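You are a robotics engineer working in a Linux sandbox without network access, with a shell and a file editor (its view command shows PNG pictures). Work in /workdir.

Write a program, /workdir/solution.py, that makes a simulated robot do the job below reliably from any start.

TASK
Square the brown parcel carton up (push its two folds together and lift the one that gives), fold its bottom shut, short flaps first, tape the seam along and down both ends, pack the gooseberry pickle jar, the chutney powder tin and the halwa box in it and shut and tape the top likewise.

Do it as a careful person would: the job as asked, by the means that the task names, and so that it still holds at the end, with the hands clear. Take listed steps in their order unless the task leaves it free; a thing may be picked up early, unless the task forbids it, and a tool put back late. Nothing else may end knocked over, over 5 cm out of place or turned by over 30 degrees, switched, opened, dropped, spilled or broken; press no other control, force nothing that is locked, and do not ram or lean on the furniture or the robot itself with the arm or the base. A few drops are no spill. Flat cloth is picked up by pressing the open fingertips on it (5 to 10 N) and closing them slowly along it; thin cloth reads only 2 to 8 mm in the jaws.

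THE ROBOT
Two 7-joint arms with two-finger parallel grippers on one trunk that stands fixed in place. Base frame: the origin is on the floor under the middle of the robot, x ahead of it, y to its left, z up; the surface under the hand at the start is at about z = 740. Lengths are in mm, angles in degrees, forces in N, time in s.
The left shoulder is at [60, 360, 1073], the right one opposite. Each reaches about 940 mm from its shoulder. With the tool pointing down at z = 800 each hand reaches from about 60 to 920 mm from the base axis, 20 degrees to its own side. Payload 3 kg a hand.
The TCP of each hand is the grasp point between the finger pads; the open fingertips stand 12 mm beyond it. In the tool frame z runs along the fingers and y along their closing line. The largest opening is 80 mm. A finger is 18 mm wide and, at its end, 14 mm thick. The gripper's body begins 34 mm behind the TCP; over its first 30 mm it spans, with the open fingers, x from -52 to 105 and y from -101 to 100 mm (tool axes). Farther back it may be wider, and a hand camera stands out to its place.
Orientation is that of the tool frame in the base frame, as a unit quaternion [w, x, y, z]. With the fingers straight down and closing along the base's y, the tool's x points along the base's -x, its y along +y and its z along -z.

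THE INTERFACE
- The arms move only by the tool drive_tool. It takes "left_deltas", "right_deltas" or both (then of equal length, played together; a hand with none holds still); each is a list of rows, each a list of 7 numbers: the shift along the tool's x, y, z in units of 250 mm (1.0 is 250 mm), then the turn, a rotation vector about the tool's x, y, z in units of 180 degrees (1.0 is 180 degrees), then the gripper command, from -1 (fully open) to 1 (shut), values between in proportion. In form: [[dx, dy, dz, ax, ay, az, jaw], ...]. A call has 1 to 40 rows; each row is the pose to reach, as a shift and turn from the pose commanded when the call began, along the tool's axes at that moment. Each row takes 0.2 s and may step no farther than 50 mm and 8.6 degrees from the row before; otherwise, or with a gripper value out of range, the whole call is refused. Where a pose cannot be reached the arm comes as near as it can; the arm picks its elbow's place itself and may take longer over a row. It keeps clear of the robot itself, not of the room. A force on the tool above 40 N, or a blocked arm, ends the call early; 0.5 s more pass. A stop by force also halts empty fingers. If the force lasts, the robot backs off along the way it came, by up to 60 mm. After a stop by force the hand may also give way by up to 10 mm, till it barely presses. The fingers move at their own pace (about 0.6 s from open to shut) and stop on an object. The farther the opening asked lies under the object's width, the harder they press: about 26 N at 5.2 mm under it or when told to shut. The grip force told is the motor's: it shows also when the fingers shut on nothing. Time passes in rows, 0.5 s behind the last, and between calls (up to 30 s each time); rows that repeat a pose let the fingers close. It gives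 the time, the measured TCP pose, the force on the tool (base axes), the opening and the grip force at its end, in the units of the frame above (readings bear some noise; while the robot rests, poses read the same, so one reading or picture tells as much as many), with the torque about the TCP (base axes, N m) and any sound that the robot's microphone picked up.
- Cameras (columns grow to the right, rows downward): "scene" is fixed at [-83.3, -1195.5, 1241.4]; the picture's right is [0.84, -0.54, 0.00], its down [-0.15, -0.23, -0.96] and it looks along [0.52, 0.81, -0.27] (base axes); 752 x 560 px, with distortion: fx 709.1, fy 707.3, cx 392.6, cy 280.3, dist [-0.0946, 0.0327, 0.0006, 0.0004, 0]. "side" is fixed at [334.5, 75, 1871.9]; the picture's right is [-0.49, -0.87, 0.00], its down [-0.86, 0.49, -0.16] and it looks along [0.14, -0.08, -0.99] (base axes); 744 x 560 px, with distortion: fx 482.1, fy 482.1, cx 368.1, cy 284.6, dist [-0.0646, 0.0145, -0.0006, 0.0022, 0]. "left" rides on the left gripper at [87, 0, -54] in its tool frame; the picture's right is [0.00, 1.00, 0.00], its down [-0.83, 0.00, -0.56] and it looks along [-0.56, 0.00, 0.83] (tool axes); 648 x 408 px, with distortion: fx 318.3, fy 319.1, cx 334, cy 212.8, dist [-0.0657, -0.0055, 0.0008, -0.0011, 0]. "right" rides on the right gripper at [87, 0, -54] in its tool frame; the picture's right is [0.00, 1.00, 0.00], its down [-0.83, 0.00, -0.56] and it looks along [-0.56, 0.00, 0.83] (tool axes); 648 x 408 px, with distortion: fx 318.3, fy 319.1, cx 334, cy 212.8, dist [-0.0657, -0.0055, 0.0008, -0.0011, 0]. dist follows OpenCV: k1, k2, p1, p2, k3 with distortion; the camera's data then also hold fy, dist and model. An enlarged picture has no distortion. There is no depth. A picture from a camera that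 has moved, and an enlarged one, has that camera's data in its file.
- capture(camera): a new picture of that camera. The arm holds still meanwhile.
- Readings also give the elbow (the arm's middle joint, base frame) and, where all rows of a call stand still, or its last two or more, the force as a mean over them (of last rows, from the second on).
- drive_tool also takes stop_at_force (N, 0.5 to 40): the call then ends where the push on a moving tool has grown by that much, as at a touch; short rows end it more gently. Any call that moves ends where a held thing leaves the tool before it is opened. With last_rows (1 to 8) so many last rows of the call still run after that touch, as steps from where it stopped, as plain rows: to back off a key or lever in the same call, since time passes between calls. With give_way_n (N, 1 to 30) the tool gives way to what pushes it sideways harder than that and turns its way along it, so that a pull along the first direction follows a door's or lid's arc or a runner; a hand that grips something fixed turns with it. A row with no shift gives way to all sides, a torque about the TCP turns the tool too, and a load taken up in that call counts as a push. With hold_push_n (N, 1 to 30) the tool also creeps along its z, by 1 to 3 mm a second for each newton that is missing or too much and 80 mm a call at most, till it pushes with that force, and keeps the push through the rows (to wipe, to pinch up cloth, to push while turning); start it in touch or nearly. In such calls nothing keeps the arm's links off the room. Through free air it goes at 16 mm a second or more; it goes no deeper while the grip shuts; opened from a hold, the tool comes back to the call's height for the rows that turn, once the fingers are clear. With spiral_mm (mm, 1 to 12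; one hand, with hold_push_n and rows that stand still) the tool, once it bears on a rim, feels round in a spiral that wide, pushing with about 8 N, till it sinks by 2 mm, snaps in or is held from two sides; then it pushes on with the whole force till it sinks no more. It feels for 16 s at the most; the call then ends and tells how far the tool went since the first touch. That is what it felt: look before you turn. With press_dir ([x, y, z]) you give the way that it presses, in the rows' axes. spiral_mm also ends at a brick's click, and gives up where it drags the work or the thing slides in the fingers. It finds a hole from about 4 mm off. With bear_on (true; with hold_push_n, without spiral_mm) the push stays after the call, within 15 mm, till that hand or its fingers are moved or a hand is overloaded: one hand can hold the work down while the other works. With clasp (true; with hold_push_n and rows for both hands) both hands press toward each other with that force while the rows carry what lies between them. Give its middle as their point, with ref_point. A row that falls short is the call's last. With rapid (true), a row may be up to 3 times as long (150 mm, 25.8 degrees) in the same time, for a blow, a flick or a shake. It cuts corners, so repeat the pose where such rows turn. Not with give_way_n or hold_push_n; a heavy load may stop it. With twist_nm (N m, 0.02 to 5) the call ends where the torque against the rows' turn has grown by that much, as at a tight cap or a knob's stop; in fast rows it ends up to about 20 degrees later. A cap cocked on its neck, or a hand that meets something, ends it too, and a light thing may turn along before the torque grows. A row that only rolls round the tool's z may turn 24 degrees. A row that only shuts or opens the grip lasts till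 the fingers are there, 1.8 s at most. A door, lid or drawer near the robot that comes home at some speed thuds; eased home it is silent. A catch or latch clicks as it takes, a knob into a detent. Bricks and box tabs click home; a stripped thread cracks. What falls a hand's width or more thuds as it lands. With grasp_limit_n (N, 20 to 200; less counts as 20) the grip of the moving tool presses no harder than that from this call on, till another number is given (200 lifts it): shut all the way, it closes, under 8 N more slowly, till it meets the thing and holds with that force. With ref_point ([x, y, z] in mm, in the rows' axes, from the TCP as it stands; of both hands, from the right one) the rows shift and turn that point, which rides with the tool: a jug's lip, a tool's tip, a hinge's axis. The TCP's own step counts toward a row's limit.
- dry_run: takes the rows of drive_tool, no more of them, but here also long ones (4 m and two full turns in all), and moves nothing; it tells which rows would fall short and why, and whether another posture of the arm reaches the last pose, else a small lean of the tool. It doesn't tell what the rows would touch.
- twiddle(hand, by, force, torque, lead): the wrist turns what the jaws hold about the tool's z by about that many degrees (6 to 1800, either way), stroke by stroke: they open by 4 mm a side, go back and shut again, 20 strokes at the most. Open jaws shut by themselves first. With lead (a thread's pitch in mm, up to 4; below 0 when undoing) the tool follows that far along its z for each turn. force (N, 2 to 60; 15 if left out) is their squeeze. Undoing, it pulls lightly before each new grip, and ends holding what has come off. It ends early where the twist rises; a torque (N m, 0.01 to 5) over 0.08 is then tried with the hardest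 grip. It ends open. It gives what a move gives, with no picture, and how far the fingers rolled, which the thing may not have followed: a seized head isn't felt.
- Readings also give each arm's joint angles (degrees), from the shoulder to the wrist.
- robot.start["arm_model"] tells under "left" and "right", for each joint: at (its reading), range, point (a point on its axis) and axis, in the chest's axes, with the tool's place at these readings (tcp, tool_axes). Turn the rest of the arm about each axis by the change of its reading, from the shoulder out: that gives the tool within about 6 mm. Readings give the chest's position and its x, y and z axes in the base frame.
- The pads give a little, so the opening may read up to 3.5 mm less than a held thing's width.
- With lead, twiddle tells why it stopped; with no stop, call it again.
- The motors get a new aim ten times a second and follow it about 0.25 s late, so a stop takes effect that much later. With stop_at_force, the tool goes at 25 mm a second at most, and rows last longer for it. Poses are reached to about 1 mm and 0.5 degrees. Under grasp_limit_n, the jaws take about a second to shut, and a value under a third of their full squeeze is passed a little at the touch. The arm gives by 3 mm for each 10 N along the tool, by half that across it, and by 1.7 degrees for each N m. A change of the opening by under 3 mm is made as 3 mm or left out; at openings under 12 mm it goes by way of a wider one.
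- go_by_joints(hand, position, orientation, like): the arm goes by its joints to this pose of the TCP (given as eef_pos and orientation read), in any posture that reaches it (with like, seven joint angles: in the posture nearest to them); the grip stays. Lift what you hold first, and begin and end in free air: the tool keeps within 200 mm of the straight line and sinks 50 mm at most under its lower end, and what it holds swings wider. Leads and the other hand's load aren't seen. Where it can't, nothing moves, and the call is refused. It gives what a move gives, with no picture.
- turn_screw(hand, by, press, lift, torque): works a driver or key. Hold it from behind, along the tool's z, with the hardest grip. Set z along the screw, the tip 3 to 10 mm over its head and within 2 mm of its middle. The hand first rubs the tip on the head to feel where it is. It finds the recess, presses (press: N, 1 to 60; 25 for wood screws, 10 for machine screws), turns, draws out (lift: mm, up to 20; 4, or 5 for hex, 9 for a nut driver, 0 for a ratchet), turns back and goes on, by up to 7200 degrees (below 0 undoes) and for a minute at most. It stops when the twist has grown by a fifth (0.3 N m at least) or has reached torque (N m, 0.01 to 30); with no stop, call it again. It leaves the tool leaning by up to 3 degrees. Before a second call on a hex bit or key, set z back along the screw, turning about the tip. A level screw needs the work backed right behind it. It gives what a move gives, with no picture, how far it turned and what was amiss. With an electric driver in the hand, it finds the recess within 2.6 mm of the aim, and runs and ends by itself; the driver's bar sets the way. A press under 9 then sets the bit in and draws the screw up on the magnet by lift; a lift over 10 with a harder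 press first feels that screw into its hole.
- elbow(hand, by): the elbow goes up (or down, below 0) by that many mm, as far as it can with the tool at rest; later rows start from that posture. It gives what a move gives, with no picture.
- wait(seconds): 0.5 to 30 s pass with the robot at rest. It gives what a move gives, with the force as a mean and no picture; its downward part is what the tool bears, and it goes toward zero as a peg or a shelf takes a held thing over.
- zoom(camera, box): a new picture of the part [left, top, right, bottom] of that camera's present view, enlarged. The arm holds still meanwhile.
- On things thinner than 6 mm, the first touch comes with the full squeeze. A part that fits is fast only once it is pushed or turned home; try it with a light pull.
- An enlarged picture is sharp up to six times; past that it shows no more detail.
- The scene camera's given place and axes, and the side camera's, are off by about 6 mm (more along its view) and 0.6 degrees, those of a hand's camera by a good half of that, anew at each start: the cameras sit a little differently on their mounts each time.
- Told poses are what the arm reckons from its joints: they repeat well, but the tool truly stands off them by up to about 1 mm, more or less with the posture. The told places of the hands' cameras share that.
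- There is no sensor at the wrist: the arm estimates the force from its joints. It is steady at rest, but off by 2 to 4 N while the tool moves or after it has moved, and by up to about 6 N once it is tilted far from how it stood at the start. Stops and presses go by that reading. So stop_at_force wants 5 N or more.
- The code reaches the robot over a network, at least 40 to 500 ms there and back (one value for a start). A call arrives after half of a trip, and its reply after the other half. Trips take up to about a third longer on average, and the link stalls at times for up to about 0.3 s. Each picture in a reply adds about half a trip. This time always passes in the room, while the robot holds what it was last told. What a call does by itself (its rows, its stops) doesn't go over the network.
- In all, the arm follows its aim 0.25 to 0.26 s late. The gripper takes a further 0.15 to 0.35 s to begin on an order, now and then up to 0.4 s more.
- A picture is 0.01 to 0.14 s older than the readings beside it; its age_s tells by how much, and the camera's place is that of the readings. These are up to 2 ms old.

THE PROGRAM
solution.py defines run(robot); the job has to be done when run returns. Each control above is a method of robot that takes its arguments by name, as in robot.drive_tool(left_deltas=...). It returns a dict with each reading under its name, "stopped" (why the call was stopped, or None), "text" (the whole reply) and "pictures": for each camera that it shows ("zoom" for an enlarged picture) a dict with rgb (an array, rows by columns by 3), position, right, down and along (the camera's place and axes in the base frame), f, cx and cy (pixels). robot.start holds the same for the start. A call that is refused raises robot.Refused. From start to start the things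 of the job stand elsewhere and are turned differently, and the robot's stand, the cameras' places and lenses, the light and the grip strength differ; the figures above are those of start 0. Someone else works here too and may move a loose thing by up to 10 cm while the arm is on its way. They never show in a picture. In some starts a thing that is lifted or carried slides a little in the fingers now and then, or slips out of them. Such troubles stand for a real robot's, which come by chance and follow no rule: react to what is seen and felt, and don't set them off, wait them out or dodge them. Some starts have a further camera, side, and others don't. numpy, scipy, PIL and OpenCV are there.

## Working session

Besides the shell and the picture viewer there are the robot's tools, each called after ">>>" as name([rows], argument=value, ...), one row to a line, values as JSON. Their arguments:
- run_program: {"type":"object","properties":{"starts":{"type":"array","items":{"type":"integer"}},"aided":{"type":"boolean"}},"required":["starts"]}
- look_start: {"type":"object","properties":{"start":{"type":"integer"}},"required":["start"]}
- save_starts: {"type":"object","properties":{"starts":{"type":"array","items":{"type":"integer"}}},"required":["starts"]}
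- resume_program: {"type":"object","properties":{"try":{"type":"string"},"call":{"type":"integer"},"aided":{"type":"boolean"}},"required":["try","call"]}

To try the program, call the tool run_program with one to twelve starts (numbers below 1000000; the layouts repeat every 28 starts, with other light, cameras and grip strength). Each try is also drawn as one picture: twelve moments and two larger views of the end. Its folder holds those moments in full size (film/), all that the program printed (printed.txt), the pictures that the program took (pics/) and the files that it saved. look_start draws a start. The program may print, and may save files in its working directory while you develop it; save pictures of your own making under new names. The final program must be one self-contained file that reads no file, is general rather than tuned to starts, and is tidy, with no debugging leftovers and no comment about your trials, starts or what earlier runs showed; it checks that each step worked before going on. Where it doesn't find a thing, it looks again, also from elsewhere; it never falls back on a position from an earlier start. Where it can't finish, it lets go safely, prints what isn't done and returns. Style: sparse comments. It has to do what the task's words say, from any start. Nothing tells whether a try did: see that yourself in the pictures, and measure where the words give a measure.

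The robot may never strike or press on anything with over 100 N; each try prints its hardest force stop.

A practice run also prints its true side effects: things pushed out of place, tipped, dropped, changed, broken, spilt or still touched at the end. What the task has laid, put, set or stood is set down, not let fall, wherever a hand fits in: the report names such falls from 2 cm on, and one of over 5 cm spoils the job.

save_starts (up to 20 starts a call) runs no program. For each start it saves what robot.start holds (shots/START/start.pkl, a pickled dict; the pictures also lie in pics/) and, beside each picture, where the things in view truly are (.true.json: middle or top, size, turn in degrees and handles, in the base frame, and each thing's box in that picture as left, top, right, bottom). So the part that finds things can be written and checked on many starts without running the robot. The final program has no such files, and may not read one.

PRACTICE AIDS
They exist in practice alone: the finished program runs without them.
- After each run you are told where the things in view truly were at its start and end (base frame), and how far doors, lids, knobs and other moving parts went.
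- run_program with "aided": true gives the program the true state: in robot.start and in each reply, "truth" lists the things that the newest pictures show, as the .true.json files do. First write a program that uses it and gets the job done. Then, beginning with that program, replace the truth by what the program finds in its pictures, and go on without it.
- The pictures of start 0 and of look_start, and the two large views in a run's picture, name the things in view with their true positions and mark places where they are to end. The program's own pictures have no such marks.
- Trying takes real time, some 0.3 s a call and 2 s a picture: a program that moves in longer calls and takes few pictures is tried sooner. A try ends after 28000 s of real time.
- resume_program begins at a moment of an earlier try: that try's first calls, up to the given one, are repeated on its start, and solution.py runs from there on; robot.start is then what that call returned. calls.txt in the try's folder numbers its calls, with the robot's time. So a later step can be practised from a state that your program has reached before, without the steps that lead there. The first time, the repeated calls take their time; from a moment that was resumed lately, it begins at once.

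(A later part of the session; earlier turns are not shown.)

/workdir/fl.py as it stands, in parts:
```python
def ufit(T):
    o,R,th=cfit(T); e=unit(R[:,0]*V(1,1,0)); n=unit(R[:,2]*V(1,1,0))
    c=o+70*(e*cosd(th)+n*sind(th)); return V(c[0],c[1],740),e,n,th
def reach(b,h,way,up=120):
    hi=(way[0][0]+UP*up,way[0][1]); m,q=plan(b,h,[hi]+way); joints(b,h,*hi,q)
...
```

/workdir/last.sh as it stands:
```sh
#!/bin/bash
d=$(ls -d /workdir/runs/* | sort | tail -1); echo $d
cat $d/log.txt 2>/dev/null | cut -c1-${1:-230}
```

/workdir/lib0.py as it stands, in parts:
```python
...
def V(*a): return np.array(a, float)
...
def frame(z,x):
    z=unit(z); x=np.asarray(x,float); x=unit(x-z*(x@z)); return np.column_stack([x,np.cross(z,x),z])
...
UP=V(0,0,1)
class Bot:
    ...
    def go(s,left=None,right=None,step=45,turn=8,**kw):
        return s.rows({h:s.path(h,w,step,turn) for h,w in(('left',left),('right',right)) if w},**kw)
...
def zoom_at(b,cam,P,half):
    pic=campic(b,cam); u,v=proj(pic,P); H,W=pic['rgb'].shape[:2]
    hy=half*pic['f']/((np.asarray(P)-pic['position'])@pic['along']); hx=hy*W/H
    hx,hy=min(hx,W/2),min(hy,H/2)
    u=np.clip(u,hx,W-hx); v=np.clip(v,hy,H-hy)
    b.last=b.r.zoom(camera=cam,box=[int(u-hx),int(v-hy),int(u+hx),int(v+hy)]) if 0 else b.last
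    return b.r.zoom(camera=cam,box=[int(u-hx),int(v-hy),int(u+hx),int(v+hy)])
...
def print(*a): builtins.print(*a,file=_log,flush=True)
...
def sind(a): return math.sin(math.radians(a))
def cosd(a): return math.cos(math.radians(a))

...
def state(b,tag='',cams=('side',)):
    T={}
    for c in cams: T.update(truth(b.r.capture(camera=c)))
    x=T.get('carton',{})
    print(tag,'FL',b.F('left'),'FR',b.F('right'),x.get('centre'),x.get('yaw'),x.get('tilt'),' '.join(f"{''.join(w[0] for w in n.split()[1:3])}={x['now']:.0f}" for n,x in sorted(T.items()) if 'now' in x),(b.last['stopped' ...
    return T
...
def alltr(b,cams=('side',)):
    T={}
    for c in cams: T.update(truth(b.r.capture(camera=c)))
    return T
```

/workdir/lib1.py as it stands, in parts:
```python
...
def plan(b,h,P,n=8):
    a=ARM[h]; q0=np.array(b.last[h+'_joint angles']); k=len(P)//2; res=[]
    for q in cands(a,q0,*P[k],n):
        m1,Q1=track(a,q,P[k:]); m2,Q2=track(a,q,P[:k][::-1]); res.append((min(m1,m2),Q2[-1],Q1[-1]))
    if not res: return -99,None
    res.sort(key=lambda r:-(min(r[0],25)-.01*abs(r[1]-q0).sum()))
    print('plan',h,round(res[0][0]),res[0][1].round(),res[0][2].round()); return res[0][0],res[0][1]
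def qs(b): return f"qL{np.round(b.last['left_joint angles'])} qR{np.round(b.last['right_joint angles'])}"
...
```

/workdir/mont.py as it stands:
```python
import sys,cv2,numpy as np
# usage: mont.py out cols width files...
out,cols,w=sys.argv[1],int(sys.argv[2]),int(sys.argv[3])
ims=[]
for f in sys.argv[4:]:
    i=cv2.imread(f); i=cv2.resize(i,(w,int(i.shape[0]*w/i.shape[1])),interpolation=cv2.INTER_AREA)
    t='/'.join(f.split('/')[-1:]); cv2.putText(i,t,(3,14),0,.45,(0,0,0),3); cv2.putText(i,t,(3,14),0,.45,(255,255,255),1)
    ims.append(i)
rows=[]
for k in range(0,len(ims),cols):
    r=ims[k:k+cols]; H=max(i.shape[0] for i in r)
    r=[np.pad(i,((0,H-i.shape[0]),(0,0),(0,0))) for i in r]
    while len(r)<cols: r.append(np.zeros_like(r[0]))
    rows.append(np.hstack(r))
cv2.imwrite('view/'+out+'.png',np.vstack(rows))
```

>>> resume_program(try="029_start21", call=96, aided=true)

```text
start 21: the program ran to its end; ended at 162 s after 22 calls; force stops 0; side effects: parcel left bottom is still touched; parcel right bottom is still touched; picture: runs/030_start21/film.png
truly, at the start (base frame, mm): brown parcel carton middle [490.0, -10.0, 742.0], turned -90.0 degrees; gooseberry pickle jar middle [606.0, 249.0, 782.0], turned 59.0 degrees; brown parcel carton inside top [445.0, -10.0, 813.0], turned -90.0 degrees; chutney powder tin middle [529.0, 295.0, 783.0], turned 59.0 degrees; halwa box middle [452.0, 341.0, 778.0], turned 59.0 degrees; brown parcel carton back wall middle [490.0, -150.0, 751.0], turned to 178.0 degrees (shut 90.0, open 0.0); brown parcel carton left wall middle [490.0, 20.0, 748.0], turned to 2.0 degrees (shut 90.0, open 0.0); brown parcel carton back bottom flap middle [404.0, -150.0, 751.0], turned to 0.0 degrees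 (shut 90.0, open 0.0); brown parcel carton right wall middle [490.0, -180.0, 744.0], turned to 2.0 degrees (shut 90.0, open 0.0); brown parcel carton front bottom flap middle [404.0, -10.0, 742.0], turned to 0.0 degrees (shut 90.0, open 0.0); brown parcel carton back top flap middle [576.0, -150.0, 751.0], turned to 0.0 degrees (shut 90.0, open 0.0); brown parcel carton left bottom flap middle [408.0, 20.0, 748.0], turned to 0.0 degrees (shut 90.0, open 0.0); brown parcel carton front top flap middle [576.0, -10.0, 742.0], turned to 0.0 degrees (shut 90.0, open 0.0); brown parcel carton right bottom flap middle [408.0, -180.0, 744.0], turned to -0.0 degrees (shut 90.0, open 0.0); brown parcel carton left top flap middle [572.0, 20.0, 748.0], turned to 0.0 degrees (shut 90.0, open 0.0); food board middle [529.0, 295.0, 744.0], turned 59.0 degrees
truly, at the end (base frame, mm): brown parcel carton middle [414.0, -72.0, 861.0], turned -117.0 degrees; gooseberry pickle jar middle [606.0, 249.0, 782.0], turned 59.0 degrees; brown parcel carton inside top [478.0, -105.0, 906.0], turned -117.0 degrees; chutney powder tin middle [529.0, 295.0, 783.0], turned 59.0 degrees; halwa box middle [452.0, 341.0, 778.0], turned 59.0 degrees; brown parcel carton back bottom flap middle [539.0, -143.0, 948.0], turned to -0.3 degrees (shut 90.0, open 0.0); brown parcel carton left bottom flap middle [506.0, -48.0, 907.0], turned to 92.2 degrees (shut 90.0, open 0.0); brown parcel carton back wall middle [539.0, -143.0, 861.0], turned to 92.7 degrees (shut 90.0, open 0.0); brown parcel carton right bottom flap middle [448.0, -167.0, 907.0], turned to 91.5 degrees (shut 90.0, open 0.0); brown parcel carton front bottom flap middle [414.0, -71.0, 948.0], turned to -1.1 degrees (shut 90.0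, open 0.0); brown parcel carton left wall middle [523.0, -17.0, 861.0], turned to 87.3 degrees (shut 90.0, open 0.0); brown parcel carton right wall middle [430.0, -198.0, 861.0], turned to 87.3 degrees (shut 90.0, open 0.0); brown parcel carton back top flap middle [539.0, -143.0, 775.0], turned to 0.3 degrees (shut 90.0, open 0.0); brown parcel carton left top flap middle [523.0, -17.0, 779.0], turned to 0.0 degrees (shut 90.0, open 0.0); brown parcel carton front top flap middle [415.0, -72.0, 775.0], turned to 0.9 degrees (shut 90.0, open 0.0); brown parcel carton right top flap middle [430.0, -198.0, 779.0], turned to -0.0 degrees (shut 90.0, open 0.0)
truly, parts that move: brown parcel carton back wall turns from 90 (shut) to 0 (open) degrees: 178 at the start, 89.5 to 178 on the way, 92.7 at the end; brown parcel carton left wall turns from 90 (shut) to 0 (open) degrees: 2 at the start, 2 to 90.5 on the way, 87.3 at the end; brown parcel carton back bottom flap turns from 90 (shut) to 0 (open) degrees: 0 at the start, -1.4 to 0 on the way, -0.3 at the end; brown parcel carton right wall turns from 90 (shut) to 0 (open) degrees: 2 at the start, 2 to 90.5 on the way, 87.3 at the end; brown parcel carton front bottom flap turns from 90 (shut) to 0 (open) degrees: 0 at the start, -1.1 to 0 on the way, -1.1 at the end; brown parcel carton back top flap turns from 90 (shut) to 0 (open) degrees: 0 at the start, -0.7 to 1.8 on the way, 0.3 at the end; brown parcel carton left bottom flap turns from 90 (shut) to 0 (open) degrees: 0 at the start, 0 to 122.3 on the way, 92.2 at the end; brown parcel carton front top flap turns from 90 (shut) to 0 (open) degrees: 0 at the start, -0.7 to 1.1 on the way, 0.9 at the end
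```

```bash
cd /workdir; ./last.sh 600
```

```text
/workdir/runs/030_start21
[ 478.9 -104.6  740. ] [-0.5 -0.9 -0. ] [ 0.9 -0.5 -0. ]
plan right 38 [  72.   -7.  -43.  130.   -5.   55. -120.] [  71.   13.  -41.  136.   15.   35. -135.]
joints right [63.4, -5.8, -34.2, 129.7, -3.9, 55.2, -121.3] None 0.5204718479028329
(0, 0) FL [0.9 0.3 1.9] FR [-2.  -0.6  6.3] [415.0, -72.0, 861.0] -117.0 90 bb=-1 bt=0 bw=92 fb=-1 ft=0 lb=91 lt=0 lw=88 rb=91 rt=-0 rw=88 
(0, -25) FL [0.7 0.4 1.8] FR [ 0.   1.  13.9] [416.0, -72.0, 861.0] -117.0 90 bb=-1 bt=1 bw=92 fb=-1 ft=-0 lb=117 lt=0 lw=88 rb=114 rt=-0 rw=88 
(0, -38) FL [0.7 0.3 2. ] FR [-2.8 -2.1 32.2] [417.0, -73.0, 861.0] -117.0 90 bb=-0 bt=2 bw=92 fb=-1 ft=-1 lb=122 lt=0 lw=88 rb=118 rt=-0 rw=88 
(0, 50) FL [1.6 1.7 0.9] FR [ 1.   2.  -2.6] [415.0, -72.0, 861.0] -117.0 90 bb=-0 bt=0 bw=92 fb=-1 ft=1 lb=65 lt=0 lw=88 rb=63 rt=-0 rw=88 
(0, 0) FL [0.9 1.8 1.6] FR [2.2 1.  3.8] [414.0, -72.0, 861.0] -117.0 90 bb=-0 bt=0 bw=93 fb=-1 ft=1 lb=91 lt=0 lw=87 rb=91 rt=-0 rw=87 
qL[-66.  36.  73. 105.  15.  83.  67.] qR[  69.    8.  -40.  136.    8.   38. -129.]
plan left 23 [ -7. -61.  61. 147.  54.  55.  -7.] [-45. -69. 107. 128. 136.  16. -61.]
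joints left [-7.6, -61.0, 61.4, 146.9, 53.8, 54.9, -6.7] None 0.20538305415197539
qL[ -8. -61.  61. 147.  54.  55.  -7.] qR[  69.    8.  -40.  136.    8.   38. -129.]
65 100 0 left hand would fall short: row 9, 10, 11, 12, 13, 14, 15, 16, 17, 18, 19, 20, 21, 22, 23, 24, 25, 26, 27, 28, 29, 30, 31, 32, 33, 34, 35, 36, 37, 38, 39 (row 9: the arm would meet the other arm; short by 5.0 mm and 0.0 degrees; no clear posture reaches the last pose from here)
65 70 0 left hand would fall short: row 12, 13, 14, 15, 16, 17, 18, 19, 20, 21, 22, 23, 24, 25, 26, 27, 28, 29, 30, 31, 32, 33, 34, 35, 36, 37, 38, 39 (row 12: the arm would meet the other arm; short by 3.0 mm and 0.0 degrees; no clear posture reaches the last pose from here)
50 60 0 left hand would fall short: row 20, 21, 22, 23, 24, 25, 26, 27, 28, 29, 30, 31, 32, 33, 34, 35, 36, 37, 38, 39 (row 20: the arm would meet the other arm; short by 4.0 mm and 0.0 degrees; no clear posture reaches the last pose from here; it does with the tool turned by [-14.0, -27.0, 0.0] degrees about the base axes)
35 40 0 left hand would fall short: row 37, 38, 39 (row 37: the arm would meet the other arm; short by 3.0 mm and 0.0 degrees; no clear posture reaches the last pose from here; it does with the tool turned by [1.0, -12.0, 9.0] degrees about the base axes)
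35 0 0 every row is in reach
65 70 -70 left hand would fall short: row 20, 21, 22, 23, 24, 25, 26, 27, 28, 29, 30, 31, 32, 33, 34, 35, 36, 37, 38, 39 (row 20: the arm would meet the other arm; short by 5.0 mm and 0.0 degrees; no clear posture reaches the last pose from here; it does with the tool turned by [-14.0, -27.0, 0.0] degrees about the base axes)
35 0 -70 left hand would fall short: row 19, 20, 21, 22, 23, 24, 25, 26, 27, 28, 29, 30, 31, 32, 33, 34, 35, 36, 37, 38, 39 (row 19: the arm would meet the robot's body; short by 7.0 mm and 0.0 degrees; another posture of the arm reaches the last pose)
```

```bash
cd /workdir; tail -12 runs/030_start21/calls.txt | head -6; cat > exp3.py <<'EOF'
def run(robot):
    b=Bot(robot); c,e,n,th=ufit(alltr(b)); zh=168; print(c,e,n)
    def Q(s,z,p=35,g=1,cam=-1):
        R=frame(g*n*cosd(p)-UP*sind(p),UP*cam); return c+g*n*(s-71.7)+UP*(172+z)-R@V(0,0,12),R
    b.go(right=[(b.cmd['right'][0]-UP*14,)])
    b.go(left=[(*Q(-80,90),30),Q(-25,58)]); print(qs(b))
    for W in((0,56),(15,45),(28,25),(30,3),(22,4)):
        b.go(left=[Q(*W)],step=6); state(b,W)
        if b.last['stopped']: return
    b.go(right=[(b.cmd['right'][0]+UP*130,)]); state(b,'right up')
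    P=lambda s,z,cam=-1:Q(s,z,35,-1,cam)
    cam=max((1,-1),key=lambda k:plan(b,'right',[P(-80,140,k),P(-25,58,k),P(30,0,k)])[0])
    reach(b,'right',[P(-80,90,cam),P(-25,58,cam),P(30,0,cam)],80)
    b.go(right=[(*P(-80,90,cam),30),P(-25,58,cam)]); print(qs(b))
    for W in((0,56),(15,45),(28,25),(30,3),(30,-6)):
        b.go(right=[P(*W,cam)],step=6); state(b,W)
        if b.last['stopped']: return
    b.go(left=[Q(30,-6)],step=6); state(b,'both')
    b.go(left=[Q(30,40),Q(-60,120)],right=[P(30,40,cam),P(-60,120,cam)],step=15); state(b,'rest')
    zoom_at(b,'side',c+UP*200,150)
EOF
cat lib0.py kin.py lib1.py cl.py fl.py exp3.py > solution.py
```

```text
107 155.4 s drive_tool
108 155.5 s capture
109 157.1 s drive_tool
110 157.2 s capture
111 161.0 s go_by_joints
112 161.1 s dry_run
```

>>> resume_program(try="030_start21", call=111, aided=true)

```text
start 21: the program ran to its end; ended at 184 s after 23 calls; force stops 1, the hardest at 49 N; side effects: parcel back bottom is still touched; parcel front bottom is still touched; picture: runs/031_start21/film.png
truly, at the start (base frame, mm): brown parcel carton middle [490.0, -10.0, 742.0], turned -90.0 degrees; gooseberry pickle jar middle [606.0, 249.0, 782.0], turned 59.0 degrees; brown parcel carton inside top [445.0, -10.0, 813.0], turned -90.0 degrees; chutney powder tin middle [529.0, 295.0, 783.0], turned 59.0 degrees; halwa box middle [452.0, 341.0, 778.0], turned 59.0 degrees; brown parcel carton back wall middle [490.0, -150.0, 751.0], turned to 178.0 degrees (shut 90.0, open 0.0); brown parcel carton left wall middle [490.0, 20.0, 748.0], turned to 2.0 degrees (shut 90.0, open 0.0); brown parcel carton back bottom flap middle [404.0, -150.0, 751.0], turned to 0.0 degrees (shut 90.0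, open 0.0); brown parcel carton right wall middle [490.0, -180.0, 744.0], turned to 2.0 degrees (shut 90.0, open 0.0); brown parcel carton front bottom flap middle [404.0, -10.0, 742.0], turned to 0.0 degrees (shut 90.0, open 0.0); brown parcel carton back top flap middle [576.0, -150.0, 751.0], turned to 0.0 degrees (shut 90.0, open 0.0); brown parcel carton left bottom flap middle [408.0, 20.0, 748.0], turned to 0.0 degrees (shut 90.0, open 0.0); brown parcel carton front top flap middle [576.0, -10.0, 742.0], turned to 0.0 degrees (shut 90.0, open 0.0); brown parcel carton right bottom flap middle [408.0, -180.0, 744.0], turned to -0.0 degrees (shut 90.0, open 0.0); brown parcel carton left top flap middle [572.0, 20.0, 748.0], turned to 0.0 degrees (shut 90.0, open 0.0); food board middle [529.0, 295.0, 744.0], turned 59.0 degrees
truly, at the end (base frame, mm): brown parcel carton middle [444.0, -88.0, 853.0], turned -118.0 degrees; gooseberry pickle jar middle [606.0, 249.0, 782.0], turned 59.0 degrees; brown parcel carton inside top [489.0, -112.0, 921.0], turned -118.0 degrees; chutney powder tin middle [529.0, 295.0, 783.0], turned 59.0 degrees; halwa box middle [452.0, 341.0, 778.0], turned 59.0 degrees; brown parcel carton front bottom flap middle [419.0, -75.0, 935.0], turned to 4.9 degrees (shut 90.0, open 0.0); brown parcel carton back bottom flap middle [532.0, -137.0, 984.0], turned to 4.6 degrees (shut 90.0, open 0.0); brown parcel carton back wall middle [561.0, -153.0, 905.0], turned to 90.9 degrees (shut 90.0, open 0.0); brown parcel carton right bottom flap middle [450.0, -172.0, 938.0], turned to 62.7 degrees (shut 90.0, open 0.0); brown parcel carton left bottom flap middle [515.0, -48.0, 937.0], turned to 64.6 degrees (shut 90.0, open 0.0); brown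 parcel carton right wall middle [455.0, -211.0, 879.0], turned to 89.1 degrees (shut 90.0, open 0.0); brown parcel carton left wall middle [550.0, -30.0, 879.0], turned to 89.1 degrees (shut 90.0, open 0.0); brown parcel carton back top flap middle [588.0, -167.0, 824.0], turned to 1.4 degrees (shut 90.0, open 0.0); brown parcel carton front top flap middle [472.0, -103.0, 773.0], turned to 2.0 degrees (shut 90.0, open 0.0); brown parcel carton right top flap middle [481.0, -224.0, 802.0], turned to 0.2 degrees (shut 90.0, open 0.0); brown parcel carton left top flap middle [577.0, -44.0, 802.0], turned to 0.0 degrees (shut 90.0, open 0.0)
truly, parts that move: brown parcel carton back wall turns from 90 (shut) to 0 (open) degrees: 178 at the start, 90 to 178 on the way, 90.9 at the end; brown parcel carton left wall turns from 90 (shut) to 0 (open) degrees: 2 at the start, 2 to 90 on the way, 89.1 at the end; brown parcel carton back bottom flap turns from 90 (shut) to 0 (open) degrees: 0 at the start, -1.4 to 6.5 on the way, 4.6 at the end; brown parcel carton right wall turns from 90 (shut) to 0 (open) degrees: 2 at the start, 2 to 90 on the way, 89.1 at the end; brown parcel carton front bottom flap turns from 90 (shut) to 0 (open) degrees: 0 at the start, -1.1 to 11.4 on the way, 4.9 at the end; brown parcel carton back top flap turns from 90 (shut) to 0 (open) degrees: 0 at the start, 0 to 8.3 on the way, 1.4 at the end; brown parcel carton left bottom flap turns from 90 (shut) to 0 (open) degrees: 0 at the start, 0 to 122.3 on the way, 64.6 at the end; brown parcel carton front top flap turns from 90 (shut) to 0 (open) degrees: 0 at the start, -0.7 to 8.9 on the way, 2 at the end
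```

```bash
cd /workdir; ./last.sh 300
```

```text
/workdir/runs/031_start21
[ 476.4 -107.4  740. ] [-0.5 -0.9 -0. ] [ 0.9 -0.5 -0. ]
qL[-32. -58. 101. 137. 127.  10. -58.] qR[  68.   10.  -39.  136.   10.   37. -131.]
(0, 56) FL [-0.8  0.2 -0.7] FR [-0.2  0.9  4.1] [415.0, -72.0, 861.0] -117.0 90 bb=-0 bt=1 bw=93 fb=-1 ft=1 lb=109 lt=0 lw=87 rb=106 rt=-0 rw=87 
(15, 45) FL [-5.9  4.   1.8] FR [ 2.8 -0.9  4.3] [416.0, -73.0, 863.0] -117.0 91 bb=-0 bt=1 bw=93 fb=11 ft=1 lb=109 lt=0 lw=87 rb=106 rt=-0 rw=87 
(28, 25) FL [-4.8  3.5  2.3] FR [ 3.4 -1.2  4.2] [429.0, -80.0, 870.0] -117.0 94 bb=0 bt=5 bw=93 fb=8 ft=1 lb=113 lt=0 lw=87 rb=110 rt=-0 rw=87 
(30, 3) FL [-5.2  2.3  0.5] FR [ 3.8 -2.1  5. ] [434.0, -82.0, 872.0] -117.0 95 bb=4 bt=8 bw=93 fb=2 ft=1 lb=113 lt=0 lw=87 rb=110 rt=-0 rw=87 
(22, 4) FL [ 1.7 -2.3  1.8] FR [-2.1 -0.4  6.6] [432.0, -81.0, 870.0] -117.0 94 bb=3 bt=8 bw=93 fb=2 ft=1 lb=112 lt=0 lw=87 rb=110 rt=-0 rw=87 
right up FL [ 0.2 -0.5  1.3] FR [-0.2  1.6 -2.5] [434.0, -81.0, 861.0] -117.0 90 bb=0 bt=2 bw=93 fb=1 ft=1 lb=78 lt=0 lw=87 rb=63 rt=-0 rw=87 
plan right 51 [ 29.  45. -37.  65.  48. 128.  28.] [ 45.  37. -38. 100.  47. 104.  18.]
plan right 47 [  29.   45.  -37.   65.   49.  129. -153.] [  45.   38.  -38.  100.   47.  104. -162.]
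plan right 48 [ 27.  44. -37.  62.  49. 131.  30.] [ 45.  37. -38. 100.  47. 104.  18.]
joints right [26.2, 43.6, -34.3, 61.7, 48.3, 131.0, 30.7] None 0.31529036037370467
qL[-42. -68. 107. 131. 135.  15. -59.] qR[ 36.  38. -34.  87.  44. 113.  22.]
(0, 56) FL [-12.4   6.3  -2.7] FR [13.4 -7.7  5.7] [448.0, -89.0, 855.0] -117.0 71 bb=6 bt=1 bw=90 fb=6 ft=1 lb=65 lt=0 lw=90 rb=63 rt=-0 rw=90 
(15, 45) FL [-30.1  14.4  -6.7] FR [ 32.5 -13.6  17.1] [442.0, -86.0, 852.0] -118.0 71 bb=6 bt=1 bw=90 fb=6 ft=9 lb=65 lt=0 lw=90 rb=63 rt=-0 rw=90 
(28, 25) FL [-2.5  1.7 -1.6] FR [ 4.6 -2.   3.3] [444.0, -88.0, 853.0] -118.0 69 bb=5 bt=1 bw=91 fb=5 ft=2 lb=65 lt=0 lw=89 rb=63 rt=0 rw=89 stopped in row 2 (right hand): the force on the tool passed 
```

```bash
cd /workdir; cat >> fl.py <<'EOF'
def pusher(c,n,g,p,cam,zh=172):
    R=frame(g*n*cosd(p)-UP*sind(p),UP*cam)
    Q=lambda s,z:(c+g*n*(s-71.7)+UP*(zh+z)-R@V(0,0,12),R)
    f=V(sind(p),cosd(p))
    edge=[V(70*sind(a)-1.75*cosd(a),70*cosd(a)+1.75*sind(a))+(9-u)*f for a,u in zip((-3,5,13,21,29),(3,6.5,9.5,12,14))]
    return Q,[edge[0]-V(25,-1)]+edge,f*9
def fold_long(b,h,c,n,g,p,cam,zh=172):
    Q,E,f=pusher(c,n,g,p,cam,zh); W=[E[:2],E[2:4],E[4:],[V(36,35)+f],[V(32,15)+f],[V(28,-4)+f]]
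    reach(b,h,[Q(-80,110),Q(*E[1]),Q(*W[-1][-1])],50)
    b.go(**{h:[(*Q(-80,110),30)]}); print(qs(b))
    for w in W:
        b.go(**{h:[Q(*x) for x in w]},step=8); state(b,w[-1])
        if b.last['stopped']: return
    return Q,f
EOF
cat > exp3.py <<'EOF'
def run(robot):
    b=Bot(robot); c,e,n,th=ufit(alltr(b)); zh=168; print(c,e,n)
    b.go(right=[(b.cmd['right'][0]+V(60,-150,30),)])
    R=frame(-UP,-n); P=lambda s,z:(c-n*28+e*s+UP*(zh+z+12),R)
    reach(b,'left',[P(0,85),P(0,-30)],30)
    b.go(left=[(*P(0,85),80)]); b.go(left=[P(0,-12)],step=15); state(b,'hold')
    r=fold_long(b,'right',c,n,-1,42,1)
    if not r: return
    b.go(left=[P(0,130)]); state(b,'left up')
    r2=fold_long(b,'left',c,n,1,50,-1)
    if not r2: return
    b.go(right=[r[0](30,50),r[0](-60,120)],left=[r2[0](30,50),r2[0](-60,120)],step=15); state(b,'rest')
    zoom_at(b,'side',c+UP*200,150)
EOF
cat lib0.py kin.py lib1.py cl.py fl.py exp3.py > solution.py
```

```text
(no output)
```

>>> resume_program(try="029_start21", call=96, aided=true)

```text
start 21: the program ran to its end; ended at 160 s after 16 calls; force stops 0; side effects: parcel left bottom is still touched; parcel back bottom is still touched; parcel right bottom is still touched; picture: runs/032_start21/film.png
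truly, at the start (base frame, mm): brown parcel carton middle [490.0, -10.0, 742.0], turned -90.0 degrees; gooseberry pickle jar middle [606.0, 249.0, 782.0], turned 59.0 degrees; brown parcel carton inside top [445.0, -10.0, 813.0], turned -90.0 degrees; chutney powder tin middle [529.0, 295.0, 783.0], turned 59.0 degrees; halwa box middle [452.0, 341.0, 778.0], turned 59.0 degrees; brown parcel carton back wall middle [490.0, -150.0, 751.0], turned to 178.0 degrees (shut 90.0, open 0.0); brown parcel carton left wall middle [490.0, 20.0, 748.0], turned to 2.0 degrees (shut 90.0, open 0.0); brown parcel carton back bottom flap middle [404.0, -150.0, 751.0], turned to 0.0 degrees (shut 90.0, open 0.0); brown parcel carton right wall middle [490.0, -180.0, 744.0], turned to 2.0 degrees (shut 90.0, open 0.0); brown parcel carton front bottom flap middle [404.0, -10.0, 742.0], turned to 0.0 degrees (shut 90.0, open 0.0); brown parcel carton back top flap middle [576.0, -150.0, 751.0], turned to 0.0 degrees (shut 90.0, open 0.0); brown parcel carton left bottom flap middle [408.0, 20.0, 748.0], turned to 0.0 degrees (shut 90.0, open 0.0); brown parcel carton front top flap middle [576.0, -10.0, 742.0], turned to 0.0 degrees (shut 90.0, open 0.0); brown parcel carton right bottom flap middle [408.0, -180.0, 744.0], turned to -0.0 degrees (shut 90.0, open 0.0); brown parcel carton left top flap middle [572.0, 20.0, 748.0], turned to 0.0 degrees (shut 90.0, open 0.0); food board middle [529.0, 295.0, 744.0], turned 59.0 degrees
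truly, at the end (base frame, mm): brown parcel carton middle [423.0, -60.0, 861.0], turned -118.0 degrees; gooseberry pickle jar middle [606.0, 249.0, 782.0], turned 59.0 degrees; brown parcel carton inside top [486.0, -94.0, 906.0], turned -118.0 degrees; chutney powder tin middle [529.0, 295.0, 783.0], turned 59.0 degrees; halwa box middle [452.0, 341.0, 778.0], turned 59.0 degrees; brown parcel carton back bottom flap middle [528.0, -124.0, 941.0], turned to 35.6 degrees (shut 90.0, open 0.0); brown parcel carton front bottom flap middle [422.0, -59.0, 948.0], turned to -1.1 degrees (shut 90.0, open 0.0); brown parcel carton right bottom flap middle [454.0, -157.0, 897.0], turned to 107.6 degrees (shut 90.0, open 0.0); brown parcel carton left bottom flap middle [515.0, -37.0, 902.0], turned to 100.6 degrees (shut 90.0, open 0.0); brown parcel carton right wall middle [436.0, -186.0, 861.0], turned to 87.3 degrees (shut 90.0, open 0.0); brown parcel carton back wall middle [546.0, -134.0, 861.0], turned to 92.7 degrees (shut 90.0, open 0.0); brown parcel carton left wall middle [533.0, -7.0, 861.0], turned to 87.3 degrees (shut 90.0, open 0.0); brown parcel carton front top flap middle [423.0, -60.0, 775.0], turned to 0.3 degrees (shut 90.0, open 0.0); brown parcel carton right top flap middle [436.0, -186.0, 779.0], turned to 0.0 degrees (shut 90.0, open 0.0); brown parcel carton back top flap middle [546.0, -133.0, 775.0], turned to 0.4 degrees (shut 90.0, open 0.0); brown parcel carton left top flap middle [533.0, -7.0, 779.0], turned to 0.0 degrees (shut 90.0, open 0.0)
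truly, parts that move: brown parcel carton back wall turns from 90 (shut) to 0 (open) degrees: 178 at the start, 90.3 to 178 on the way, 92.7 at the end; brown parcel carton left wall turns from 90 (shut) to 0 (open) degrees: 2 at the start, 2 to 89.7 on the way, 87.3 at the end; brown parcel carton back bottom flap turns from 90 (shut) to 0 (open) degrees: 0 at the start, -1.4 to 35.6 on the way, 35.6 at the end; brown parcel carton right wall turns from 90 (shut) to 0 (open) degrees: 2 at the start, 2 to 89.7 on the way, 87.3 at the end; brown parcel carton front bottom flap turns from 90 (shut) to 0 (open) degrees: 0 at the start, -1.1 to 0 on the way, -1.1 at the end; brown parcel carton back top flap turns from 90 (shut) to 0 (open) degrees: 0 at the start, 0 to 0.7 on the way, 0.4 at the end; brown parcel carton left bottom flap turns from 90 (shut) to 0 (open) degrees: 0 at the start, 0 to 100.6 on the way, 100.6 at the end; brown parcel carton front top flap turns from 90 (shut) to 0 (open) degrees: 0 at the start, -0.1 to 0.4 on the way, 0.3 at the end
```

```bash
cd /workdir; ./last.sh 300
```

```text
/workdir/runs/032_start21
[ 478.9 -104.6  740. ] [-0.5 -0.9 -0. ] [ 0.9 -0.5 -0. ]
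plan left 55 [-18.  36.  79. 108. -38.  69.  46.] [ -8.  44.  63. 113. -49.  55.  53.]
joints left [-16.9, 33.0, 76.2, 108.2, -35.0, 67.5, 44.4] None 0.5589477189242519
hold FL [-1.9  0.4  8.4] FR [-1.9  1.1 -1.7] [423.0, -60.0, 861.0] -118.0 90 bb=-1 bt=1 bw=93 fb=-1 ft=-0 lb=100 lt=0 lw=87 rb=106 rt=0 rw=87 
plan right 62 [ 18.  35. -15.  70.  34. 117.  34.] [ 27.  27. -13. 106.  35.  89.  27.]
joints right [16.8, 34.8, -13.6, 70.0, 33.3, 117.2, 34.2] None 0.6925899075582079
qL[ -8.  40.  63. 113. -45.  55.  50.] qR[ 17.  36. -13.  75.  33. 112.  31.]
[-1.4 74.3] FL [-2.9 -1.2  6.8] FR [ 1.2  1.3 -1.1] [423.0, -60.0, 861.0] -118.0 90 bb=-1 bt=1 bw=93 fb=-1 ft=0 lb=101 lt=0 lw=87 rb=108 rt=0 rw=87 
[13.7 68.2] FL [-3.6 -0.4  6.8] FR [ 2.5 -1.7  8.7] [423.0, -60.0, 861.0] -118.0 90 bb=11 bt=0 bw=93 fb=-1 ft=0 lb=101 lt=0 lw=87 rb=108 rt=0 rw=87 
[29.1 58.4] FL [-3.5 -0.6  6.6] FR [ 2.1 -0.6  7.9] [423.0, -60.0, 861.0] -118.0 90 bb=27 bt=0 bw=93 fb=-1 ft=0 lb=101 lt=0 lw=87 rb=108 rt=0 rw=87 
SHORT t: 159.4
left_eef_pos: [453.4, -92.7, 910.5]
left_orientation: [0.001, 0.234, 0.972, -0.001]
left_ft_force: [-3.3, -0.4, 6.5]
left_torque: [-0.37, -0.08, 0.04]
left_grip_width: 80.2
left_grasp_force: 0.0
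left_joint angles: [-8.3, 40.5, 63.0, 113.4, -44.8, 54.9, 50.4]
left_elbow: [302.1, 321.0, 1289.1]
right_eef_pos: [521.1, -125.0, 973.4]
right_orientation: [-0.396, 0.215, 0.887, 0.102]
right_ft_f
[42.  41.7] FL [-3.3 -0.4  6.5] FR [0.9 0.7 6. ] [423.0, -60.0, 861.0] -118.0 90 bb=36 bt=0 bw=93 fb=-1 ft=0 lb=101 lt=0 lw=87 rb=108 rt=0 rw=87 short right
```

```bash
cd /workdir; ls runs/032_start21/film; tail -17 runs/032_start21/calls.txt; python3 mont.py a 3 600 runs/032_start21/film/0[0-7]* runs/032_start21/film/11*
```

```text
00_140s.png
01_140s.png
02_148s.png
03_148s.png
04_148s.png
05_148s.png
06_155s.png
07_155s.png
08_155s.png
09_155s.png
10_160s.png
11_160s.png
96 139.9 s capture
97 140.0 s capture
98 142.2 s drive_tool
99 144.3 s go_by_joints
100 145.6 s drive_tool
101 147.6 s drive_tool
102 147.6 s capture
103 151.5 s go_by_joints
104 152.5 s drive_tool
105 155.5 s drive_tool
106 155.5 s capture
107 156.8 s drive_tool
108 156.9 s capture
109 158.3 s drive_tool
110 158.4 s capture
111 159.4 s drive_tool
112 159.5 s capture
```

View /workdir/view/a.png

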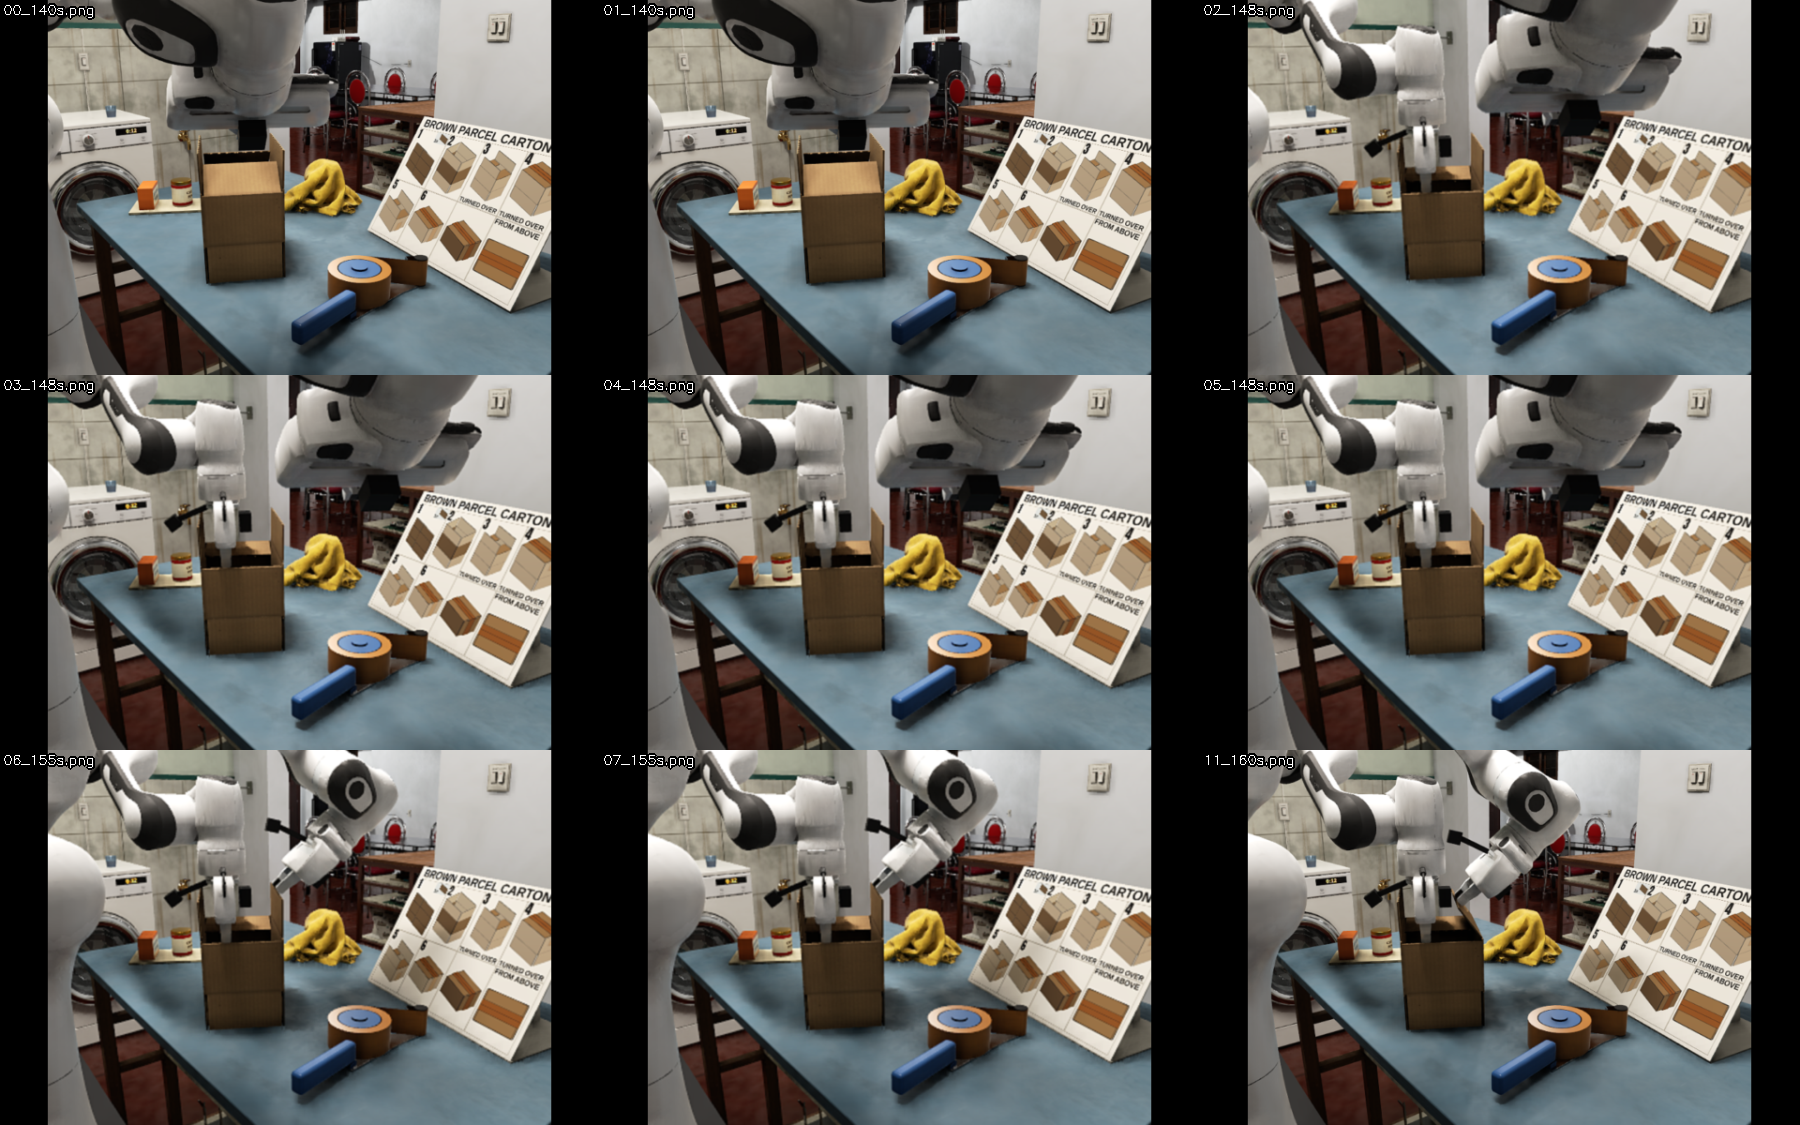

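```bash
cd /workdir; python3 - <<'EOF'
s=open('exp3.py').read()
s=s.replace("b.go(right=[(b.cmd['right'][0]+V(60,-150,30),)])","b.go(right=[(b.cmd['right'][0]+V(60,-150,30),)],left=[(b.cmd['left'][0]+UP*80,None,80)])")
s=s.replace("reach(b,'left',[P(0,85),P(0,-30)],30)","reach(b,'left',[P(0,85),P(0,-30)],100); state(b,'reach')").replace("b.go(left=[P(0,-12)],step=15)","b.go(left=[P(0,30)],step=15); state(b,'30'); b.go(left=[P(0,-12)],step=15)")
s=s.replace("-1,42,1)","-1,42,-1)").replace("P(0,130)","P(0,190)")
open('exp3.py','w').write(s)
s=open('fl.py').read()
s=s.replace("Q(*W[-1][-1])],50)","Q(*W[-1][-1])],90)")
open('fl.py','w').write(s)
EOF
cat lib0.py kin.py lib1.py cl.py fl.py exp3.py > solution.py
```

```text
(no output)
```

>>> resume_program(try="029_start21", call=96, aided=true)

```text
start 21: the program ran to its end; ended at 184 s after 42 calls; force stops 0; side effects: none; picture: runs/033_start21/film.png
truly, at the start (base frame, mm): brown parcel carton middle [490.0, -10.0, 742.0], turned -90.0 degrees; gooseberry pickle jar middle [606.0, 249.0, 782.0], turned 59.0 degrees; brown parcel carton inside top [445.0, -10.0, 813.0], turned -90.0 degrees; chutney powder tin middle [529.0, 295.0, 783.0], turned 59.0 degrees; halwa box middle [452.0, 341.0, 778.0], turned 59.0 degrees; brown parcel carton back wall middle [490.0, -150.0, 751.0], turned to 178.0 degrees (shut 90.0, open 0.0); brown parcel carton left wall middle [490.0, 20.0, 748.0], turned to 2.0 degrees (shut 90.0, open 0.0); brown parcel carton back bottom flap middle [404.0, -150.0, 751.0], turned to 0.0 degrees (shut 90.0, open 0.0); brown parcel carton right wall middle [490.0, -180.0, 744.0], turned to 2.0 degrees (shut 90.0, open 0.0); brown parcel carton front bottom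 flap middle [404.0, -10.0, 742.0], turned to 0.0 degrees (shut 90.0, open 0.0); brown parcel carton back top flap middle [576.0, -150.0, 751.0], turned to 0.0 degrees (shut 90.0, open 0.0); brown parcel carton left bottom flap middle [408.0, 20.0, 748.0], turned to 0.0 degrees (shut 90.0, open 0.0); brown parcel carton front top flap middle [576.0, -10.0, 742.0], turned to 0.0 degrees (shut 90.0, open 0.0); brown parcel carton right bottom flap middle [408.0, -180.0, 744.0], turned to -0.0 degrees (shut 90.0, open 0.0); brown parcel carton left top flap middle [572.0, 20.0, 748.0], turned to 0.0 degrees (shut 90.0, open 0.0); food board middle [529.0, 295.0, 744.0], turned 59.0 degrees
truly, at the end (base frame, mm): brown parcel carton middle [408.0, -49.0, 861.0], turned -122.0 degrees; gooseberry pickle jar middle [606.0, 249.0, 782.0], turned 59.0 degrees; brown parcel carton inside top [469.0, -87.0, 906.0], turned -122.0 degrees; chutney powder tin middle [529.0, 295.0, 783.0], turned 59.0 degrees; halwa box middle [452.0, 341.0, 778.0], turned 59.0 degrees; brown parcel carton front bottom flap middle [430.0, -63.0, 938.0], turned to 44.5 degrees (shut 90.0, open 0.0); brown parcel carton back bottom flap middle [506.0, -114.0, 936.0], turned to 48.1 degrees (shut 90.0, open 0.0); brown parcel carton right bottom flap middle [434.0, -146.0, 910.0], turned to 87.8 degrees (shut 90.0, open 0.0); brown parcel carton left bottom flap middle [503.0, -32.0, 910.0], turned to 87.6 degrees (shut 90.0, open 0.0); brown parcel carton back wall middle [529.0, -128.0, 861.0], turned to 91.5 degrees (shut 90.0, open 0.0); brown parcel carton right wall middle [415.0, -175.0, 861.0], turned to 88.5 degrees (shut 90.0, open 0.0); brown parcel carton left wall middle [522.0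, -2.0, 861.0], turned to 88.5 degrees (shut 90.0, open 0.0); brown parcel carton front top flap middle [409.0, -50.0, 775.0], turned to 1.0 degrees (shut 90.0, open 0.0); brown parcel carton back top flap middle [528.0, -128.0, 775.0], turned to 0.2 degrees (shut 90.0, open 0.0); brown parcel carton right top flap middle [415.0, -175.0, 779.0], turned to 0.0 degrees (shut 90.0, open 0.0); brown parcel carton left top flap middle [522.0, -2.0, 779.0], turned to -0.0 degrees (shut 90.0, open 0.0)
truly, parts that move: brown parcel carton back wall turns from 90 (shut) to 0 (open) degrees: 178 at the start, 89.6 to 178 on the way, 91.5 at the end; brown parcel carton left wall turns from 90 (shut) to 0 (open) degrees: 2 at the start, 2 to 90.4 on the way, 88.5 at the end; brown parcel carton back bottom flap turns from 90 (shut) to 0 (open) degrees: 0 at the start, -1.4 to 90.9 on the way, 48.1 at the end; brown parcel carton right wall turns from 90 (shut) to 0 (open) degrees: 2 at the start, 2 to 90.4 on the way, 88.5 at the end; brown parcel carton front bottom flap turns from 90 (shut) to 0 (open) degrees: 0 at the start, -3.7 to 90.3 on the way, 44.5 at the end; brown parcel carton back top flap turns from 90 (shut) to 0 (open) degrees: 0 at the start, -9.5 to 6.2 on the way, 0.2 at the end; brown parcel carton left bottom flap turns from 90 (shut) to 0 (open) degrees: 0 at the start, 0 to 101.4 on the way, 87.6 at the end; brown parcel carton front top flap turns from 90 (shut) to 0 (open) degrees: 0 at the start, -2 to 4.5 on the way, 1 at the end
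```

```bash
cd /workdir; ./last.sh 300
```

```text
/workdir/runs/033_start21
[ 478.9 -104.6  740. ] [-0.5 -0.9 -0. ] [ 0.9 -0.5 -0. ]
plan left 56 [-20.  30.  82. 102. -31.  75.  42.] [ -7.  43.  61. 113. -48.  54.  52.]
joints left [-19.0, 27.5, 79.6, 102.5, -28.3, 74.1, 40.6] None 0.666795362463741
reach FL [ 0.4 -0.7 -0.8] FR [-3.8  2.4 -1.3] [415.0, -72.0, 861.0] -117.0 90 bb=-1 bt=0 bw=90 fb=-1 ft=0 lb=50 lt=0 lw=90 rb=52 rt=-0 rw=90 
30 FL [ 1.2 -0.3  2.7] FR [-3.4  2.7 -1. ] [421.0, -64.0, 861.0] -118.0 90 bb=-1 bt=0 bw=92 fb=-1 ft=0 lb=66 lt=-0 lw=88 rb=63 rt=0 rw=88 
hold FL [-1.3 -2.1  9.8] FR [-2.8  1.6 -1.4] [424.0, -59.0, 861.0] -119.0 90 bb=-1 bt=1 bw=93 fb=-1 ft=0 lb=100 lt=-0 lw=87 rb=106 rt=0 rw=87 
plan right 49 [  30.   39.  -38.   63.   46.  128. -149.] [  48.   32.  -38.  105.   44.   96. -160.]
joints right [27.1, 37.8, -32.0, 63.5, 42.6, 126.1, -147.5] None 0.5963481005604099
qL[ -8.  39.  62. 114. -43.  54.  49.] qR[  30.   40.  -33.   74.   42.  116. -154.]
[-1.4 74.3] FL [-1.   2.2  7.3] FR [ 0.6  0.3 -1.4] [424.0, -59.0, 861.0] -119.0 90 bb=-1 bt=0 bw=93 fb=-1 ft=0 lb=101 lt=-0 lw=87 rb=108 rt=0 rw=87 
[13.7 68.2] FL [-1.6  2.7  7. ] FR [1.1 0.7 9.4] [423.0, -59.0, 861.0] -119.0 90 bb=10 bt=0 bw=93 fb=-1 ft=1 lb=101 lt=-0 lw=87 rb=108 rt=0 rw=87 
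[29.1 58.4] FL [-2.2  2.9  6.9] FR [ 1.2 -0.8  7.2] [423.0, -59.0, 861.0] -119.0 90 bb=27 bt=0 bw=93 fb=-1 ft=1 lb=101 lt=-0 lw=87 rb=108 rt=0 rw=87 
[42.  41.7] FL [-2.6  2.5  6.2] FR [ 1.9 -0.7 11.6] [423.0, -59.0, 861.0] -119.0 90 bb=44 bt=-0 bw=93 fb=-1 ft=1 lb=101 lt=-0 lw=87 rb=108 rt=0 rw=87 
[38.  21.7] FL [-2.3  1.   3.3] FR [-0.5  1.1  7.9] [430.0, -62.0, 861.0] -119.0 90 bb=69 bt=6 bw=93 fb=-1 ft=-2 lb=101 lt=-0 lw=87 rb=109 rt=0 rw=87 
[34.   2.7] FL [-1.9  1.8  4. ] FR [-1.6  0.8 10.5] [430.0, -63.0, 861.0] -119.0 90 bb=91 bt=6 bw=93 fb=-1 ft=-2 lb=101 lt=-0 lw=87 rb=109 rt=0 rw=87 
SHORT t: 166.8
left_eef_pos: [452.6, -90.8, 935.3]
left_orientation: [0.001, 0.235, 0.972, 0.001]
left_ft_force: [0.2, 1.3, -1.4]
left_torque: [-0.14, -0.03, -0.01]
left_grip_width: 80.2
left_grasp_force: 0.1
left_joint angles: [-9.2, 36.7, 64.1, 113.5, -40.5, 55.9, 47.8]
left_elbow: [287.2, 321.9, 1305.0]
left hand out of reach, approached as far as the arm can: row 1 (row 1: the arm would meet the oth
left up FL [ 0.2  1.3 -1.4] FR [-1.2  1.2 11.9] [428.0, -61.0, 861.0] -119.0 90 bb=90 bt=4 bw=93 fb=-1 ft=0 lb=90 lt=-0 lw=87 rb=90 rt=0 rw=87 short left
plan left 24 [-48.  61. 123. 145. -88.  75.  84.] [ -29.   62.   84.  134. -117.   61.   93.]
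joints left [-48.9, 59.6, 123.4, 145.1, -87.1, 74.2, 83.9] None 0.5887966549242677
qL[-47.  58. 111. 150. -98.  68.  92.] qR[  44.   30.  -33.  105.   42.   95. -159.]
[-0.8 73.7] FL [-4.1  3.   0.7] FR [ 3.1  0.  14.4] [404.0, -47.0, 861.0] -123.0 90 bb=64 bt=-6 bw=90 fb=15 ft=1 lb=88 lt=-0 lw=90 rb=88 rt=0 rw=90 
[13.7 68.3] FL [-5.   2.1  0.6] FR [ 4.4 -0.3 13.5] [404.0, -47.0, 861.0] -123.0 90 bb=64 bt=-6 bw=91 fb=27 ft=1 lb=88 lt=-0 lw=89 rb=88 rt=0 rw=89 
[28.6 58.9] FL [-5.3  1.6  3.4] FR [ 4.4 -0.7 13.9] [405.0, -46.0, 861.0] -123.0 90 bb=64 bt=-6 bw=91 fb=41 ft=1 lb=87 lt=-0 lw=89 rb=88 rt=0 rw=89 
[42.9 40.8] FL [-5.1  0.2  4.7] FR [ 3.2  0.3 14.4] [405.0, -45.0, 861.0] -123.0 90 bb=64 bt=-7 bw=91 fb=60 ft=2 lb=88 lt=-0 lw=89 rb=88 rt=0 rw=89 
[38.9 20.8] FL [ 2.  -1.3  6.2] FR [ 0.4  1.1 15.8] [403.0, -44.0, 861.0] -123.0 90 bb=64 bt=-9 bw=91 fb=76 ft=4 lb=89 lt=-0 lw=89 rb=88 rt=0 rw=89 
[34.9  1.8] FL [ 4.3 -2.3 13.4] FR [-0.5  1.4 15.2] [402.0, -44.0, 861.0] -123.0 90 bb=64 bt=-10 bw=91 fb=90 ft=4 lb=90 lt=-0 lw=89 rb=90 rt=0 rw=89 
rest FL [ 1.  -1.3 -0.6] FR [ 0.1  2.1 -1.8] [408.0, -49.0, 861.0] -122.0 90 bb=48 bt=0 bw=92 fb=44 ft=1 lb=88 lt=-0 lw=88 rb=88 rt=0 rw=88 
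```

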